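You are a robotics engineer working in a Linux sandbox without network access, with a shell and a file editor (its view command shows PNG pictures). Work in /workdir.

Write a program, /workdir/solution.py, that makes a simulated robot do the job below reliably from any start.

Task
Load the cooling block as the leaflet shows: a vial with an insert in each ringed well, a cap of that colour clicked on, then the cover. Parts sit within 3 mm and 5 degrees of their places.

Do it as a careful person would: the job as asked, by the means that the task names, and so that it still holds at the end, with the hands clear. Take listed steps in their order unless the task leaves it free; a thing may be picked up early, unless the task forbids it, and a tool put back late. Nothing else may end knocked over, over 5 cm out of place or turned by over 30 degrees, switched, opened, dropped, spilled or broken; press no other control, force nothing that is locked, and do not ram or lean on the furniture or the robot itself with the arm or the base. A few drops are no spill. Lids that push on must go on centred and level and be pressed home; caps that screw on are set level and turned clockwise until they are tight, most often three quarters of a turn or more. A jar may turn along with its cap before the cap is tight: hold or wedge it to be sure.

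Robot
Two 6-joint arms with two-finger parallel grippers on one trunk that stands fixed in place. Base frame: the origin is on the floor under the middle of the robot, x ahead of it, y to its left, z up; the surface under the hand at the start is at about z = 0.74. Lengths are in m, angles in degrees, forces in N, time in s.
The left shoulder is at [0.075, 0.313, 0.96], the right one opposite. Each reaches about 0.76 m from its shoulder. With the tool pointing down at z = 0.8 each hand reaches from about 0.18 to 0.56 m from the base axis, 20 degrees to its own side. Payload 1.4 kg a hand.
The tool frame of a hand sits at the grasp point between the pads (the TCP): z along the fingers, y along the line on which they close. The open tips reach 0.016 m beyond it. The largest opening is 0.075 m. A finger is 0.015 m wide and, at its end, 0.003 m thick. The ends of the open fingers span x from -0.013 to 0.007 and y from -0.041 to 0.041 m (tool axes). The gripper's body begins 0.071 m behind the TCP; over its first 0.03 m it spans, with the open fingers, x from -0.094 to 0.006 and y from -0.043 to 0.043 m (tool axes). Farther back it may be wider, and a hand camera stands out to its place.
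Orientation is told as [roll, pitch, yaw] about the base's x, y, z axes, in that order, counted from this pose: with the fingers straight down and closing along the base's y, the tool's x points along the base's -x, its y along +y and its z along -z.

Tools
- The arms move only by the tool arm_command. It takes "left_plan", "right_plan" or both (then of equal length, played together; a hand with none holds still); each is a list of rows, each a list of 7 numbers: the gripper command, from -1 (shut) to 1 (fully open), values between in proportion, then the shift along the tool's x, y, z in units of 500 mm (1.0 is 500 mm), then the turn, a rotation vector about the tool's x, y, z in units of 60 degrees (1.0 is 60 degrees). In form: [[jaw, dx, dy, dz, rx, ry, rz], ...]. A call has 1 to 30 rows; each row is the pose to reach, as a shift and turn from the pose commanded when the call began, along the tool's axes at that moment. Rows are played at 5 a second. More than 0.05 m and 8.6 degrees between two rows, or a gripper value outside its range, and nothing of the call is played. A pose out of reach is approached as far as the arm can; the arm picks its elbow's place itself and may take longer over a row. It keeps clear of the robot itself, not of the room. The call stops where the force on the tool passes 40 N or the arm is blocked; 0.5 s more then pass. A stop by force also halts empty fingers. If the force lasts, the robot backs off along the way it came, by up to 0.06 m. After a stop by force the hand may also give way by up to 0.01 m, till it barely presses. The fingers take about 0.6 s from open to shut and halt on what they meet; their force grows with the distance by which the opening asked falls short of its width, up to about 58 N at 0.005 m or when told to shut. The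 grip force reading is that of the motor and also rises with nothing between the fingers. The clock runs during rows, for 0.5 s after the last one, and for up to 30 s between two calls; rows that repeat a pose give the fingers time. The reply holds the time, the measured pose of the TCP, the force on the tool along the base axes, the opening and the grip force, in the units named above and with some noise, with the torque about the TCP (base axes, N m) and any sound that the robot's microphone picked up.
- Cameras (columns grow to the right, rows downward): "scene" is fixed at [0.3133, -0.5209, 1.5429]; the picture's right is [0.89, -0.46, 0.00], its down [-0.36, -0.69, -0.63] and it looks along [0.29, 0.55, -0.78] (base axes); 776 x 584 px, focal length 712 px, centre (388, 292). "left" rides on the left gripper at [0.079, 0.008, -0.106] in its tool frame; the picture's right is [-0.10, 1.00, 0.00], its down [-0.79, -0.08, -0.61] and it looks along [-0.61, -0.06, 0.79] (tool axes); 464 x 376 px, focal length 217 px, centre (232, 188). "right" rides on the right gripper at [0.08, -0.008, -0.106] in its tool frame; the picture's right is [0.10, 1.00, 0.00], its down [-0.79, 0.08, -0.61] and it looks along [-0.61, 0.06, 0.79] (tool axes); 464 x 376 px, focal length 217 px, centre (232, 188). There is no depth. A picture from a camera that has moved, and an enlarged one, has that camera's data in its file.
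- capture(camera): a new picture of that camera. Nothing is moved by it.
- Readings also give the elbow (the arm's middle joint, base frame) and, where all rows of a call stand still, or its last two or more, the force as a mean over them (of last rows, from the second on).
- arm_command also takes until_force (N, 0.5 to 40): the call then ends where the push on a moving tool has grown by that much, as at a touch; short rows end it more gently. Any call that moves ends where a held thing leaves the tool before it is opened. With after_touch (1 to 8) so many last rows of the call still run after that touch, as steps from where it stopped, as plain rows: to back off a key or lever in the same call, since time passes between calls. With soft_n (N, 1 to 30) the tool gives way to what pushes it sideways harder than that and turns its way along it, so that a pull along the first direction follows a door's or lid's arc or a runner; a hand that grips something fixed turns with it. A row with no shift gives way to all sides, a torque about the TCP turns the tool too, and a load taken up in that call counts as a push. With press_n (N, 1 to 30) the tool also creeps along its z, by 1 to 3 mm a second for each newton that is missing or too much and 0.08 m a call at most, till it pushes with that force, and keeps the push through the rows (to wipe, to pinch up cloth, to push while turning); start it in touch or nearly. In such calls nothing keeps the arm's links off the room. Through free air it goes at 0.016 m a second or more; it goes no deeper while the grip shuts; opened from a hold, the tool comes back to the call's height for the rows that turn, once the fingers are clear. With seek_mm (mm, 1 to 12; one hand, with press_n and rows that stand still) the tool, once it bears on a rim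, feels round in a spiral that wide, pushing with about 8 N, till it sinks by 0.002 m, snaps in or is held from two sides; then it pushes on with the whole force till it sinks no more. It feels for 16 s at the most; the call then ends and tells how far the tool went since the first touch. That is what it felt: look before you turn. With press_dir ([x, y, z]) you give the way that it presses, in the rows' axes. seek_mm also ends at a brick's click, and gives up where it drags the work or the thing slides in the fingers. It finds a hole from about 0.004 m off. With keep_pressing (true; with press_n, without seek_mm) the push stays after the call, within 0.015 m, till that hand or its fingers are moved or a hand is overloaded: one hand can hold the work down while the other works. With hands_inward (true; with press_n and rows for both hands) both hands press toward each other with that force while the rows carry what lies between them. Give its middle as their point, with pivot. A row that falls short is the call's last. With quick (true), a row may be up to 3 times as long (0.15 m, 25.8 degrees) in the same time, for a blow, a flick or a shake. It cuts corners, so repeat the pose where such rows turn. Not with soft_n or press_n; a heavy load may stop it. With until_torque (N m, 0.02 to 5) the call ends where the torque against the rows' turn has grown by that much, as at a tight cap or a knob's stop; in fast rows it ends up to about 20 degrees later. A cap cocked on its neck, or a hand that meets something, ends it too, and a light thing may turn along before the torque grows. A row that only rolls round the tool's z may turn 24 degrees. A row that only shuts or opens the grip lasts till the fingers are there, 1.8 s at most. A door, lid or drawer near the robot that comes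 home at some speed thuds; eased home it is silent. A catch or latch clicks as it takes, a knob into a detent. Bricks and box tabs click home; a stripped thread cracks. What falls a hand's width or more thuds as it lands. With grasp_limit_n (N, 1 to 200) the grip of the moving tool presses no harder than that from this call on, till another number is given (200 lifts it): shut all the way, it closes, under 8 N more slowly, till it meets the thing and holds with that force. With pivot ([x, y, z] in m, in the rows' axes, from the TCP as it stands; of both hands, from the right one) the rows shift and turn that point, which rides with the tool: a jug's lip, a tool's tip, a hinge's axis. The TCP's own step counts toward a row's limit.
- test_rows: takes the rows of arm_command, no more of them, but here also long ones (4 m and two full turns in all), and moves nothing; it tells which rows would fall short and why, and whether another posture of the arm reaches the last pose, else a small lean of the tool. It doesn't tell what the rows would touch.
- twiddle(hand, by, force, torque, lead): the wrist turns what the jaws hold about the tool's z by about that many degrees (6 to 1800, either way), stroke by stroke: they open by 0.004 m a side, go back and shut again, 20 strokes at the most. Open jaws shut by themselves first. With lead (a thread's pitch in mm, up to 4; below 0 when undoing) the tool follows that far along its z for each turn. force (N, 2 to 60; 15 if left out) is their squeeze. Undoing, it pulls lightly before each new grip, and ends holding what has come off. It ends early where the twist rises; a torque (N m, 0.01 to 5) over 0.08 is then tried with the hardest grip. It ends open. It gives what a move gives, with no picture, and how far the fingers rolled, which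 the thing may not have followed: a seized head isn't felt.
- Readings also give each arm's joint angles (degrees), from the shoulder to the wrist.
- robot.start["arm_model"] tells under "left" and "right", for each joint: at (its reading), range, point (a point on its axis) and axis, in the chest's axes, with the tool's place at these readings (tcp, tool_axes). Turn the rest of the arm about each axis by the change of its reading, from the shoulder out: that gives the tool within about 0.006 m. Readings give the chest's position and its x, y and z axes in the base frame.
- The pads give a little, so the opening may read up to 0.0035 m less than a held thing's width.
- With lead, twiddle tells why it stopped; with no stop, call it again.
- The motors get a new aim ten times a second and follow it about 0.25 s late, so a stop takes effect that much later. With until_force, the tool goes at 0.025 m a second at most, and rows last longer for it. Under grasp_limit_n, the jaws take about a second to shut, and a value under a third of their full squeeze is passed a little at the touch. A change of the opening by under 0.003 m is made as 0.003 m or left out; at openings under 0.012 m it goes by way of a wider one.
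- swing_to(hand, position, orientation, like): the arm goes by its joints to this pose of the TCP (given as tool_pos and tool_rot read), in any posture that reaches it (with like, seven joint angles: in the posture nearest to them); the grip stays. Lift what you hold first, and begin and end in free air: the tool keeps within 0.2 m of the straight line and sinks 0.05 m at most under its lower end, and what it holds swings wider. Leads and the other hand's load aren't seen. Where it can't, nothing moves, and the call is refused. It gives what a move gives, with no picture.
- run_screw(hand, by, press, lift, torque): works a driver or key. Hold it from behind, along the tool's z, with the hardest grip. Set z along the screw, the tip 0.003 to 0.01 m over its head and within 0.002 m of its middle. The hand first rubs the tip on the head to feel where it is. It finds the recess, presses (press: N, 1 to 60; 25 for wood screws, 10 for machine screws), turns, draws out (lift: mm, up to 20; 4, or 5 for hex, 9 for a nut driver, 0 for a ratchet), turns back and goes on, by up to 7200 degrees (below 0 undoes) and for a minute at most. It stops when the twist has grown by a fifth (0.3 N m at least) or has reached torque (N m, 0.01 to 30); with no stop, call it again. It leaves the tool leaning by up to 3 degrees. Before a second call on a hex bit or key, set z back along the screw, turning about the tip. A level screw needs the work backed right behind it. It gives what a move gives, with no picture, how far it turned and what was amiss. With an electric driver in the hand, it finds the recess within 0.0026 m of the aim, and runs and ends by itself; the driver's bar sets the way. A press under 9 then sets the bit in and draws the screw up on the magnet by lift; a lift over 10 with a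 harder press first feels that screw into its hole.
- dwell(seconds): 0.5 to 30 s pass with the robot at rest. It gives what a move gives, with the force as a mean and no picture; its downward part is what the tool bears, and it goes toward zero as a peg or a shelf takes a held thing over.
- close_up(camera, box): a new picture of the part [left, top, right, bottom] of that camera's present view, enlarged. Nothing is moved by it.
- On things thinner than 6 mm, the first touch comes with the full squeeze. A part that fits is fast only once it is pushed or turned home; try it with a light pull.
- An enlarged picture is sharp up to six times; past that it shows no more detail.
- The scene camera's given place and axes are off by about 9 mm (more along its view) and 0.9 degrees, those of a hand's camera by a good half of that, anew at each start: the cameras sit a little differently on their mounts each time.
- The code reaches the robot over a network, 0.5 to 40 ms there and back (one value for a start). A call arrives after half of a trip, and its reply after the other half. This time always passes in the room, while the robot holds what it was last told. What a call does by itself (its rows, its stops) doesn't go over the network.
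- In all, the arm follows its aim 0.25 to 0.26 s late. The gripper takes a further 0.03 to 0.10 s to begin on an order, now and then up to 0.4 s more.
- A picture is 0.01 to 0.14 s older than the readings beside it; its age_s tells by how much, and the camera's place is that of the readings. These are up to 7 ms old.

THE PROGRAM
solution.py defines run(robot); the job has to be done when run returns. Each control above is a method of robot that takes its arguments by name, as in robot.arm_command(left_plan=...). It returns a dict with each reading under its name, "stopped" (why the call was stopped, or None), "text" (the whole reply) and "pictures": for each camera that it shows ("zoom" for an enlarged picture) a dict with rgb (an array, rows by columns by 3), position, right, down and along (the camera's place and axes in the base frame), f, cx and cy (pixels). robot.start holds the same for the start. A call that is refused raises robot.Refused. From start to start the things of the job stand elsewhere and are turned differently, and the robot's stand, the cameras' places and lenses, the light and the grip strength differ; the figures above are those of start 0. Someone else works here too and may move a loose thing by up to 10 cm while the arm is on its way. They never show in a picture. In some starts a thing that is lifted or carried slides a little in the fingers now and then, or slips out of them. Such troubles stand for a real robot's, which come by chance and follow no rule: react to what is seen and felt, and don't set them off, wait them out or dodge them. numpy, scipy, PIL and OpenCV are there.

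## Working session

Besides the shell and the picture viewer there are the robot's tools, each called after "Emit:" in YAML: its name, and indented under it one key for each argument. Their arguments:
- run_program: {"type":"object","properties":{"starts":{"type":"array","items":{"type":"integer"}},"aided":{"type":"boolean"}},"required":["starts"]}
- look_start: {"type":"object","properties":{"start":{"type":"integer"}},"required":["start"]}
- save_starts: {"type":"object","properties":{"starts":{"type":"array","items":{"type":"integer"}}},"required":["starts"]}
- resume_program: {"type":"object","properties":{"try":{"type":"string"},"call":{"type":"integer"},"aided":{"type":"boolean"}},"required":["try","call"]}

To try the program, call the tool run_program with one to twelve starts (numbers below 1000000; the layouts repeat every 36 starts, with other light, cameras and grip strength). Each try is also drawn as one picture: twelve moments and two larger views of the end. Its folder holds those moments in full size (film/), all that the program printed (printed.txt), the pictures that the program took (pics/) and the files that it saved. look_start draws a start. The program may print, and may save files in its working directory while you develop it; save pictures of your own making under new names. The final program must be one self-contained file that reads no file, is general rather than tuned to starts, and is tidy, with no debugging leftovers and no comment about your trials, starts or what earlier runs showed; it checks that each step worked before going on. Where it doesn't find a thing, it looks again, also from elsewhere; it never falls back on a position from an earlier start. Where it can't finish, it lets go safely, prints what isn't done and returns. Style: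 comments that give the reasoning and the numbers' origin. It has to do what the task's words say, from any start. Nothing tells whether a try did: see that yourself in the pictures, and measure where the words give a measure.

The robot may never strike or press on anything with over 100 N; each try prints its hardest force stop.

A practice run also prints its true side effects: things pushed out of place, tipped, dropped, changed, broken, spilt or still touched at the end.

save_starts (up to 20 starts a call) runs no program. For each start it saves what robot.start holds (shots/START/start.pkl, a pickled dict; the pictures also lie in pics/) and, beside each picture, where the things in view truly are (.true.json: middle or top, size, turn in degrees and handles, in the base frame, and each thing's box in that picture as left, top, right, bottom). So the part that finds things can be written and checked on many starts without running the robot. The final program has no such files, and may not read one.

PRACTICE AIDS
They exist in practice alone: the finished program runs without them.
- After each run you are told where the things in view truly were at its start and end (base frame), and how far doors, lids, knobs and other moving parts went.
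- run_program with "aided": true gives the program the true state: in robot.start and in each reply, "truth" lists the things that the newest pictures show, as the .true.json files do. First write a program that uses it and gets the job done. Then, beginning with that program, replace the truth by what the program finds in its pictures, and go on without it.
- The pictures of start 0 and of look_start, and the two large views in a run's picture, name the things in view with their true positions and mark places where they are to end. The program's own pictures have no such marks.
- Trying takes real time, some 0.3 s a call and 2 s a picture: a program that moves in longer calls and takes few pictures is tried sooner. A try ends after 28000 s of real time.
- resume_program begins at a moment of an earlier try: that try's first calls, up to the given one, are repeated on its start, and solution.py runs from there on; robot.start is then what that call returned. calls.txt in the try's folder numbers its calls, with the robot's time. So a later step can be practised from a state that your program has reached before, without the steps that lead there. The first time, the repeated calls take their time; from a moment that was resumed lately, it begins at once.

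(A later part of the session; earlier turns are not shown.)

```bash
cd /workdir && sed -n 900,1420p solution.py
```

```text
    if colour == "black":
        return rgb.max(-1) < 50 / strictness
    if colour == "grey":
        high, low = rgb.max(-1).astype(float), rgb.min(-1).astype(float)
        return (high - low < (0.24 - 0.1 * strictness) * high) & (high > 110 * strictness)
    if colour == "amber":  # glass mirrors the blue board towards its edges, which turns it a pale rose
        return coloured(rgb, "amber", 0.18) | (coloured(rgb, "rose", 0.1) & ~coloured(rgb, "rose", 0.45))
    return coloured(rgb, colour, strictness * {"red": 0.35, "yellow": 0.2, "green": 0.34}[colour])


def part_mask(view, kind, near, valid):
    """The patches in a picture's valid area that have a kind's colour and aren't far too large for it."""
    scale = view.pixels_per_metre(near)
    rgb = display(view.light)
    mask = has_colour(rgb, kind.colour) * valid
    if kind.colour == "grey":  # mat and table are nearly grey too, but an insert is paler or greyer than its ground
        brush = np.ones((int(16 * MM * scale) | 1,) * 2, np.uint8)
        paler = cv2.morphologyEx(rgb.min(2), cv2.MORPH_TOPHAT, brush)
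        greyer = cv2.morphologyEx(rgb.min(2) / (rgb.max(2) + 1), cv2.MORPH_TOPHAT, brush)
        mask &= (paler > 20) | (greyer > 0.09)
    mask = cv2.morphologyEx(mask, cv2.MORPH_CLOSE, np.ones((3, 3)))
    _, labels, stats, _ = cv2.connectedComponentsWithStats(mask)
    area = stats[:, cv2.CC_STAT_AREA] / scale ** 2 / (2 * kind.radius * max(kind.length, 2 * kind.radius))
    return mask * ((area > 0.04) & (area < 5))[labels]


def axis_frame(axis, foot):
    return pose(turn(turn_between(UP, axis) if axis[2] > -0.999 else [np.pi, 0, 0]), foot)


class Kind:
    """A kind of part: a solid of revolution, given by its radius at each height. Sizes are given in mm.

    grip_height is where on its axis the pads take it, force how hard, depth how far the hand
    takes its foot past the rim of its place, eye_radius that of the septum or bore in its top.
    """

    def __init__(self, name, colour, profile, grip_height=0.0, force=0.0, depth=0.0, eye_radius=0.0):
        self.name, self.colour, self.force = name, colour, force
        self.heights, self.radii = np.array(profile).T * MM
        self.length, self.radius = self.heights[-1], self.radii.max()
        self.grip_height, self.depth, self.eye_radius = grip_height * MM, depth * MM, eye_radius * MM
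        self.topples_at = np.arctan2(self.radii[0], self.length / 2)

    def radius_at(self, h):
        return np.interp(h, self.heights, self.radii, left=0, right=0)

    def surface(self, spacing, inset=0.0):
        """Rings of points on its side, in its own frame."""
        h = np.linspace(inset, self.length - inset, int(self.length / spacing) + 2)
        return ((self.radius_at(h) - inset)[:, None, None] * circle(8) + h[:, None, None] * UP).reshape(-1, 3)


# Each is taken high enough for the fingertips to stay above what it goes into. A well is 18 mm
# deep; a cap needs about 15 N to snap on, so its grip must hold more than that by friction.
VIAL = Kind("vial", "amber", [(0, 6.8), (0.7, 7.35), (33, 7.35), (35.5, 6.7), (38, 5.4), (39.5, 5.4), (41, 6.15),
                              (43.5, 6.15), (45, 5.5)], grip_height=28, force=20, depth=17)
INSERT = Kind("insert", "grey", [(0, 2.4), (4, 3.95), (41, 3.95)], grip_height=36, force=20, depth=28, eye_radius=2.9)
CAPS = {colour: Kind(colour + " cap", colour, [(0, 7.8), (8, 7.8), (9, 7.0)], grip_height=6, force=40, depth=7.5,
                     eye_radius=3.1) for colour in CAP_COLOURS}
STOCK = {VIAL: 3, INSERT: 3, **{cap: 1 for cap in CAPS.values()}}


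class Part:
    """One part; its frame has the origin in the middle of its foot and z along its axis."""

    def __init__(self, kind, T, bench):
        self.kind, self.T, self.bench = kind, T, bench

    @property
    def axis(self):
        return self.T[:3, 2]

    @property
    def upright(self):
        return self.axis[2] > np.cos(20 * DEG)

    @property
    def slanted(self):
        """Whether it neither stands nor lies flat, and so must be propped on something."""
        return np.sin(10 * DEG) < abs(self.axis[2]) < np.cos(8 * DEG)

    def at(self, height):
        return self.T[:3, 3] + height * self.axis

    @property
    def middle(self):
        return self.at(self.kind.length / 2)

    @property
    def top(self):
        return self.at(self.kind.length)

    def hull(self):
        return self.kind.surface(20 * MM)

    def rim_heights(self):
        """The heights of the lowest and the highest point of its foot."""
        hull = self.hull()
        z = apply(self.T, hull[hull[:, 2] < MM])[:, 2]
        return z.min(), z.max()

    def squared(self, foot):
        """The nearest pose in which it stands fit for its place, with its foot here."""
        return pose(turn(turn_between(self.axis, UP)) @ self.T[:3, :3], foot)

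    def looks(self, light):
        rgb = display(light)
        return 0.3 * has_colour(rgb, self.kind.colour) + 0.7 * has_colour(rgb, self.kind.colour, 0.45)

    def outline(self, T, view):
        kind = self.kind
        eye = apply(inverse(T), view.eye)
        # the two lines where the rays graze its side
        h = np.arange(0.6 * MM, kind.length - 0.3 * MM, 0.8 * MM)
        r = kind.radius_at(h)
        slope = (kind.radius_at(h + 0.1 * MM) - r) / (0.1 * MM)
        cosine = (r + slope * (eye[2] - h)) / max(norm(eye[:2]), 1e-6)
        grazed = np.abs(cosine) < 1
        h, r, slope = (np.tile(v[grazed], 2)[:, None] for v in (h, r, slope))
        angle = bearing(eye) + np.outer([-1, 1], np.arccos(cosine[grazed])).ravel()
        spokes = np.c_[np.cos(angle), np.sin(angle), 0 * angle]
        rows = [np.c_[r * spokes + h * UP, UP + slope * spokes, spokes - slope * UP]]
        # the arcs of its rims where one face is seen and the next is not
        spokes = circle(int(kind.radius / (0.14 * MM)))
        corners = np.c_[np.r_[0, kind.radii, 0], np.r_[0, kind.heights, kind.length]]
        faces = unit(np.diff(corners, axis=0))[:, ::-1] * [1, -1]
        for (radius, height), below, above in zip(corners[1:], faces, faces[1:]):
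            rim = radius * spokes + height * UP
            below, above = (n[0] * spokes + n[1] * UP for n in (below, above))
            turns = ((eye - rim) * below).sum(1) * ((eye - rim) * above).sum(1) < 0
            rows.append(np.c_[rim, np.cross(UP, spokes), unit(below + above)][turns])
        rows = np.concatenate(rows)
        # of these, only what doesn't lie before or behind the part itself
        beside = rows[:, :3] + 0.1 * MM * rows[:, 6:]
        rays = beside[:, None] + np.linspace(-1, 1, 61)[:, None] * kind.length * unit(eye - beside)[:, None]
        rows = rows[~(np.linalg.norm(rays[..., :2], axis=2) < kind.radius_at(rays[..., 2])).any(1)]
        # the near edge of the hole in its top; on the far side the hole's wall has the part's own colour
        if kind.eye_radius and unit(eye - kind.length * UP)[2] > 0.25:
            near = spokes[spokes @ eye > 0]
            rows = np.r_[rows, np.c_[kind.eye_radius * near + kind.length * UP, np.cross(UP, near), -near]]
        # and only what isn't behind the block or a rail; what it rests on doesn't hide it
        points = apply(T, rows[:, :3])
        points[:, 2] = np.maximum(points[:, 2], points[:, 2].min(initial=np.inf) + 1.5 * MM)
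        rows = rows[~self.bench.covered(points, view.eye)]
        return apply(T, rows[:, :3]), rows[:, 3:6] @ T[:3, :3].T, rows[:, 6:] @ T[:3, :3].T

    def fit(self, views, loose=1.0, height=0.5 * MM):
        """Fits the part to these views as it rests on something whose height is known so well."""
        shifts = np.array([2 * MM * loose, 2 * MM * loose, height])
        if self.slanted:
            freedom = motions(np.eye(3), shifts, [(2 if len(views) == 1 else 6) * DEG] * 3)
        elif abs(self.axis[2]) > 0.7:
            freedom = motions(np.eye(3), shifts, [0.7 * DEG, 0.7 * DEG, 0])
        else:  # it can slope only where its ends lie on different things
            slope = 6 * DEG * (np.ptp(self.bench.ground(np.array([self.at(0), self.top]))) > 0)
            freedom = motions(turn(UP * bearing(self.axis)), shifts, [0, slope, 7 * DEG])
        return fit_outline(self, self.T, views, freedom, self.middle, 4.5 * MM * loose)

    def refit(self, view, height):
        """Fits the part to one view; with more freedom if it doesn't show quite where it was."""
        moved = copy.copy(self)
        for loose in (0.7, 2.5, 0.7):
            fit = moved.fit([view], loose, height * max(loose, 1))
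            moved.T = fit.T
            if fit.share > 0.75 and loose < 1:
                break
        return fit

    def fit_held(self, views, tool):
        """Fits the part as the pads hold it; with more freedom if it seems to have slid along them."""
        best = Fit(self.T, [0], [999])
        for slide in (1, 3, 1):
            shifts, turns = np.array([1.5 * slide, 0.6, 1.5 * slide]) * MM, np.array([1, 2 * slide ** 1.5, 1]) * DEG
            fit = fit_outline(self, best.T, views, motions(tool[:3, :3], shifts, turns), self.at(self.kind.grip_height),
                              4 * MM * slide)
            if fit.evidence > best.evidence + 4:
                best = fit
            if slide == 1 and best.share > 0.85:
                break
        return best

    def reversed(self):
        return Part(self.kind, axis_frame(-self.axis, self.top), self.bench)

    def prism(self):
        """The room it takes, as seen from above."""
        r, along = self.kind.radius, flat(self.axis) * self.kind.length / 2
        top = max(self.at(0)[2], self.top[2]) + r * norm(flat(self.axis))
        if abs(self.axis[2]) > 0.7:
            return Prism(self.middle, bearing(along), [norm(along), 0], top, r)
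        return Prism(self.middle, bearing(along), [norm(along), r], top)

# ---------------------------------------------------------------- the bench

class Prism:
    """A rectangle with rounded corners that stands on the table and has a level top."""

    def __init__(self, middle, yaw, half, top, radius=0.0):
        self.frame = pose(turn(UP * yaw), flat(middle))
        self.half, self.top, self.radius = np.array(half), top, radius

    def beside(self, points):
        """Level distance from its side; below zero inside."""
        d = np.abs((points[..., :2] - self.frame[:2, 3]) @ self.frame[:2, :2]) - self.half
        return np.linalg.norm(np.maximum(d, 0), axis=-1) + np.minimum(d.max(-1), 0) - self.radius

    def gap(self, points):
        return np.maximum(self.beside(points), points[..., 2] - self.top)


BOARD_TOP_Z = TABLE_Z + 8 * MM
LEAFLET_LEAN = 24 * DEG  # it stands behind the block and the board, and leans back at least so far
HOLE_FLOOR_Z = BOARD_TOP_Z  # in the board's rails and in the block's wells alike


class Board:
    """The blue board; its frame lies on the plate's top, with x along the rails."""

    # Middle (y), half sizes, foot and top of the plate, the vials' rail and the inserts' rail.
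    BOXES = np.array([[0, 67.4, 65.4, -8, 0], [36, 59.7, 13, 0, 14], [-8, 56.4, 9.5, 0, 16]]) * MM
    HOLES = {VIAL: np.array([[x, 36, 0] for x in (-45, 0, 45)]) * MM,
             INSERT: np.array([[x, -8, 0] for x in (-45, 0, 45)]) * MM}

    def __init__(self, T):
        self.T = T

    def prisms(self, T=None):
        T = self.T if T is None else T
        return [Prism(apply(T, np.array([0, y, 0])), bearing(T[:3, 0]), [a, b], T[2, 3] + top)
                for y, a, b, _, top in self.BOXES]

    @staticmethod
    def looks(light):
        return coloured(display(light), "blue", 0.22).astype(float)

    def outline(self, T, view):
        eye, edges = apply(inverse(T), view.eye), []
        for y, a, b, foot, top in self.BOXES:
            corners = np.array([[a, y - b, 0], [a, y + b, 0], [-a, y + b, 0], [-a, y - b, 0]])
            for start, end in zip(corners, np.roll(corners, -1, axis=0)):
                out = unit(np.cross(end - start, UP))
                faces_eye = unit(eye - start) @ out
                if faces_eye > 0:
                    edges.append((start + foot * UP, end + foot * UP, out - UP))
                if faces_eye > 0.15 or (faces_eye <= 0 and foot < 0):  # a rail's far edge hardly shows
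                    edges.append((start + top * UP, end + top * UP, out + UP))
        points, tangents, outward = straight_edges(T, edges, 3 * MM)
        seen = ~covered_by(self.prisms(T)[1:], points + 0.3 * MM * outward, view.eye)
        return points[seen], tangents[seen], outward[seen]


def covered_by(prisms, points, eye):
    """Which points lie under or behind one of these prisms, seen from the eye."""
    hidden = np.zeros(points.shape[:-1], bool)
    for prism in prisms:
        # the share of the way to the eye after which a ray has risen to the prism's top
        rise = np.clip((prism.top - points[..., 2:]) / np.maximum(eye[2] - points[..., 2:], 1e-4), 0, 1)
        for share in (np.minimum(rise / 2, 0.05), rise / 2, rise):  # a flat ray soon leaves through the side
            hidden |= (rise[..., 0] > 0) & (prism.beside(points + share * (eye - points)) < 0)
    return hidden


def find_board(views, middle, half):
    """The blue board near middle, from its outline in these views; or None."""
    step = 1.0 * MM
    image, places = views[0].from_above(np.r_[middle[:2], BOARD_TOP_Z], half, step)
    blue = cv2.morphologyEx(coloured(image, "blue", 0.25).astype(np.uint8), cv2.MORPH_OPEN, np.ones((5, 5)))
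    best, best_score = None, 0.35
    for contour in cv2.findContours(blue, cv2.RETR_EXTERNAL, cv2.CHAIN_APPROX_SIMPLE)[0]:
        (u, v), sides, angle = cv2.minAreaRect(contour)
        if min(sides) * step < 0.122 or max(sides) * step > 0.152:
            continue
        for quarter in range(4):
            T = pose(turn(UP * (angle + 90 * quarter) * DEG), places[0, 0] + np.array([u, v, 0]) * step)
            freedom = motions(np.eye(3), [3 * MM, 3 * MM, 0], [0, 0, 2 * DEG])
            T = fit_outline(Board(T), T, views, freedom, T[:3, 3], 7 * MM).T
            score = np.mean([seen_from(Board(T), view)[1] for view in views])
            if score > best_score:
                best, best_score = Board(T), score
    return best


def seen_from(board, view):
    """The camera's pose that lays the board's outline on the picture, and how well it lies."""
    freedom = motions(np.eye(3), [1.2 * MM, 1.2 * MM, 0.8 * MM], [0.25 * DEG] * 3)
    fit = fit_outline(board, board.T, [view], freedom, view.eye + 0.13 * view.camera[:3, 2], 3 * MM)
    return board.T @ inverse(fit.T) @ view.camera, fit.share


class Bench:
    """What is known of the things on the table."""

    def __init__(self):
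        self.block = None
        self.rings = {}  # for each colour, the number of the well that it rings
        self.board = None
        self.parts = []
        self.wall_x = np.inf  # the leaflet's foot
        self.astray = set()  # the kinds of which a part has been lost, and so may lie anyhow
        self.failures = []  # where something showed but couldn't be taken; after two, it may be no part at all

    def block_prisms(self):
        """The block's foot, on which the cover stands, and its body."""
        middle, yaw = self.block[:3, 3], bearing(self.block[:3, 0])
        return [Prism(middle, yaw, [71 * MM, 50 * MM], TABLE_Z + 8 * MM),
                Prism(middle, yaw, [64 * MM, 43 * MM], BLOCK_TOP_Z)]

    def fixtures(self):
        return self.block_prisms() + (self.board.prisms() if self.board else [])

    def clearance(self, points, without=()):
        """The least gap between each set of points and all that stands on the table.

        A brush with the top of something heavy does no harm, so that gap counts more.
        """
        wall = (self.wall_x - points[..., 0]) * np.cos(LEAFLET_LEAN) + (points[..., 2] - TABLE_Z) * np.sin(LEAFLET_LEAN)
        gap = np.minimum(3 * (points[..., 2] - TABLE_Z), wall)
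        for prism in self.fixtures():
            gap = np.minimum(gap, np.maximum(prism.beside(points), 3 * (points[..., 2] - prism.top)))
        for part in self.parts:
            if part not in without:
                gap = np.minimum(gap, part.prism().gap(points))
        return gap.min(-1)

    def worth_searching(self, points):
        """Not beyond the hands' reach, and not on the leaflet, whose drawings would pass for the things themselves."""
        worth = (points[..., 0] > TRUNK_X + 60 * MM) & (points[..., 0] < self.wall_x + 15 * MM)
        return worth & (sum(np.linalg.norm(flat(points - place), axis=-1) < 20 * MM for place in self.failures) < 2)

    def could_prop(self, points, reach):
        """Whether something stands within this reach of these places, that a part could lean on."""
        prisms = self.fixtures() + [part.prism() for part in self.parts]
        return np.min([prism.beside(points) for prism in prisms], axis=0) < reach

    def covered(self, points, eye):
        return covered_by(self.fixtures(), points, eye)

    def ground(self, points, radius=0.0):
        """The height of what a thing with a foot of this radius would rest on at these places."""
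        z = np.full(points.shape[:-1], TABLE_Z)
        for prism in self.fixtures():
            z = np.where(prism.beside(points) < radius, np.maximum(z, prism.top), z)
        return z

    def holes(self, kind):
        """The feet of the holes that take this kind of part."""
        feet = [apply(self.block, WELLS)] if kind in (VIAL, INSERT) else []
        if self.board and kind in Board.HOLES:
            feet.append(apply(self.board.T, Board.HOLES[kind]))
        return flat(np.concatenate(feet + [np.zeros((0, 3))])) + HOLE_FLOOR_Z * UP

    def wells_in(self, view, margin):
        """Where a picture shows the wells, widened by this margin."""
        return sum(view.shadow(well + (WELL_RADIUS + margin) * circle(16)) for well in apply(self.block, WELLS)) > 0

    def dark_things(self, view):
        """Where a picture shows the wells and the vials."""
        vials = sum(view.shadow(apply(part.T, part.hull()), 2 * MM) for part in self.parts if part.kind is VIAL)
        return (self.wells_in(view, 2 * MM) | (vials > 0)).astype(np.float32)

    def pale_on_block(self, view):
        """Where the block shows; and there, where something paler than it does, and how well that could.

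        Its top and its wells can be told apart only if the camera's place has been found from them.
        """
        view = copy.copy(view)
        view.camera, margin = (view.camera, 6 * MM) if view.by_block is None else (view.by_block, 1.5 * MM)
        bodies = [apply(p.frame, box_corners([*-p.half, TABLE_Z], [*p.half, p.top])) for p in self.block_prisms()]
        block = view.shadow(bodies[0], margin) | view.shadow(bodies[1], margin)
        if view.by_block is None:
            return block, 0, 0
        wells, rims = (self.wells_in(view, more) for more in (-margin, margin / 2))
        top = view.shadow(apply(self.block, box_corners([-62 * MM, -41 * MM, 0], [62 * MM, 41 * MM, 0]))) > rims
        grey, shade = display(view.light).min(2), 0
        for _ in range(2):  # the top's own shade changes with the glare on it
            plain = (top & (grey > 0.85 * shade) & (view.hidden == 0)).astype(np.float32)
            shade = cv2.blur(grey * plain, (61, 61)) / (cv2.blur(plain, (61, 61)) + 1e-6)
        paler = (wells & (grey > 0.8 * shade)) | (top & (grey > 1.08 * shade))
        return block, paler, np.maximum(wells | paler, 0.4 * (top & (shade < 225)))


class Search:
    """A search for the loose parts of one kind, by how a part's body would cover that colour in all views."""

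    def __init__(self, bench, kind, views, middle):
        self.bench, self.kind, self.views = bench, kind, views
        self.body = kind.surface(8 * MM, 0.8 * MM)
        self.halo = np.c_[2 * self.body[:, :2], kind.length / 2 + 1.5 * (self.body[:, 2] - kind.length / 2)]
        self.masks = []  # for each view, where the colour shows and where it could
        for view in views:
            block, paler, telling = bench.pale_on_block(view) if kind is INSERT else (0, 0, 0)  # both are grey
            colour = part_mask(view, kind, middle, 1 - (view.hidden | block)) | paler
            valid = (1 - block + telling) * (1 - view.hidden)
            for part in bench.parts:
                if part.kind not in (kind, COVER):
                    valid = valid * (colour | 1 - view.shadow(apply(part.T, part.hull())))
            for well in bench.rings.values() if kind is VIAL else ():  # the warm rings would pass for amber
                ring = apply(bench.block, WELLS[well] + 12 * MM * circle(12))
                valid = valid * (1 - view.shadow(ring, 5 * MM * (view.by_block is None)))
            self.masks.append(np.dstack([colour, valid]).astype(np.float32))
        for well in bench.rings.values() if kind in CAPS.values() else ():  # a ring would pass for a cap
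            self.strike_out(apply(bench.block, WELLS[well] + 12 * MM * circle(12)))
        for part in bench.parts:
            if part.kind is kind:
                self.strike_out(apply(part.T, kind.surface(8 * MM, -1.5 * MM)))

    def strike_out(self, corners):
        for mask, view in zip(self.masks, self.views):
            mask[..., 0] *= 1 - view.shadow(corners)

    def cover(self, points, blinds):
        """The shares of each set of points that are seen, and seen in colour."""
        seen = hits = 0
        for mask, view in zip(self.masks, self.views):
            hit, valid = np.moveaxis(sample(mask, view.project(points)), -1, 0)
            valid = valid * ~covered_by(blinds, points, view.eye)
            seen, hits = seen + valid.mean(1), hits + (hit * valid).mean(1)
        return seen / len(self.views), hits / len(self.views)

    def score(self, poses):
        """Near 1 for a pose whose body is all in colour, with none round it."""
        (seen, hits), (around, spill) = (self.cover(shape @ poses[:, :3, :3].swapaxes(1, 2) + poses[:, None, :3, 3],
                                                    self.bench.fixtures()[1:]) for shape in (self.body, self.halo))
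        return hits / (seen + 0.05) - 0.7 * spill / (around + 0.05)

    def places(self, middle, half):
        """The places on a fine grid over which the views show the colour."""
        g = np.arange(-half, half, 2 * MM)
        grid = flat(middle) + np.stack(np.meshgrid(g, g, [0.0]), -1)[:, :, 0]
        near = np.zeros(grid.shape[:2], bool)
        for height in {self.kind.radius, self.kind.length / 4, self.kind.length / 2}:
            points = grid + (self.bench.ground(grid)[..., None] + height) * UP
            near |= sum(sample(cv2.dilate(mask, np.ones((5, 5))), view.project(points))[..., 0] > 0.5
                        for mask, view in zip(self.masks, self.views)) >= min(len(self.views), 2)
        return grid[near & self.bench.worth_searching(grid)][:6000]

    def postures(self, places, propped):
        """The ways a part can rest with its middle over these places: its axis, and its feet."""
        bench, kind = self.bench, self.kind
        holes = bench.holes(kind)
        if propped:  # on an edge, or in a well that is too wide for it
            places = places[bench.could_prop(places, kind.length / 2)]
            for rise in (25 * DEG, 60 * DEG):
                for level in circle(12):
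                    axis = np.cos(rise) * level + np.sin(rise) * UP
                    feet = places - kind.length / 2 * flat(axis)
                    feet[:, 2] = bench.ground(feet) + kind.radius * np.cos(rise)
                    yield axis, np.r_[feet, holes - 5 * MM * level]
            return
        holes = holes[:, None] + np.r_[[0 * UP], 1.5 * MM * circle(6)]
        yield UP, np.r_[holes.reshape(-1, 3), places + bench.ground(places, kind.radius / 2)[:, None] * UP]
        for axis in circle(24)[:12]:
            ends = places[:, None] + np.array([[-0.3], [0], [0.3]]) * kind.length * axis
            z = bench.ground(ends).max(1) + kind.radius
            yield axis, places + z[:, None] * UP - kind.length / 2 * axis

    def guesses(self, places, propped):
        """The poses among these postures that cover much of the colour."""
        poses = []
        for axis, feet in self.postures(places, propped):
            R = axis_frame(axis, 0 * UP)[:3, :3]
            if len(feet):
                blinds = self.bench.fixtures()[1:] if axis[2] else []
                seen, hits = self.cover(feet[:, None] + self.body[::3] @ R.T, blinds)
                share = hits / (seen + 0.03)
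                poses += [pose(R, feet[k]) for k in np.argsort(-share)[:250] if share[k] > 0.35]
        return np.array(poses).reshape(-1, 4, 4)

    def climb(self, T):
        """The best pose near T for a part that may lie at any slant, by random trials of shrinking spread."""
        random, middle = np.random.default_rng(0), self.kind.length / 2 * UP
        for spread in (1, 1, 0.6, 0.4, 0.25):
            x = np.r_[np.zeros((1, 6)), spread * random.normal(size=(400, 6))] * np.repeat([3 * MM, 12 * DEG], 3)
            poses = np.array([nudged(T, change, apply(T, middle)) for change in x])
            T = poses[self.score(poses).argmax()]
        return T

    def judge(self, part):
        """The part fitted to its outline, with that fit's evidence and share.

        Each view is fitted on its own for these, since the cameras' places may disagree by millimetres.
        """
        if part.slanted:
            part = Part(self.kind, part.fit(self.views, 1, 2 * MM).T, self.bench)
        fits = [part.fit([view], 1.5) for view in self.views]
        agree, visible = sum(fit.agree.sum() for fit in fits), sum(fit.visible.sum() for fit in fits)
        doubt = 0.15 * visible * part.slanted  # a slant has more freedom to fit by chance, and is rare
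        return part, sum(fit.evidence for fit in fits) - doubt, agree / max(visible, 40)

    def find(self, middle, half, count, propped):
        """Up to count parts near middle; if propped, also such as have fallen against something."""
        kind, places, found = self.kind, self.places(middle, half), []
        guesses = np.concatenate([self.guesses(places, slant) for slant in {False, propped}])
        for _ in range(count + 3):
            if not len(guesses) or len(found) == count:
                break
            score = self.score(guesses)
            if score.max() < 0.38:
                break
            # The outline decides between standing, lying and leaning there, and which end is which.
            middles, rise = guesses[:, :3, 3] + kind.length / 2 * guesses[:, :3, 2], guesses[:, 2, 2]
            near = np.linalg.norm(middles - middles[score.argmax()], axis=1) < 12 * MM
            rivals = near & (score > score.max() - 0.35)
            groups = [rivals & group for group in (rise > 0.99, rise < 0.01, (rise > 0.01) & (rise < 0.99))]
            parts = [Part(kind, guesses[group][score[group].argmax()], self.bench) for group in groups if group.any()]
            if propped and self.bench.could_prop(parts[0].middle, kind.length / 2 + 5 * MM):
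                climbed = [Part(kind, self.climb(part.T), self.bench) for part in parts if not part.upright]
                parts += [part for part in climbed if part.slanted]
            parts += [part.reversed() for part in parts if propped or not part.upright or kind is not INSERT]
            part, _, share = max(map(self.judge, parts), key=lambda judged: judged[1])
            part.T = part.fit(self.views).T
            if share > (0.5 if score.max() > 0.6 and not part.slanted else 0.6):  # a sure colour needs less outline
                found.append(part)
            self.strike_out(apply(part.T, kind.surface(8 * MM, -1.0 * MM)))
            guesses = guesses[~rivals & (score > 0.2)]
        return found

# ---------------------------------------------------------------- the cover

KNOB = Kind("knob", "black", [(0, 8.8), (18, 8.8)])
```

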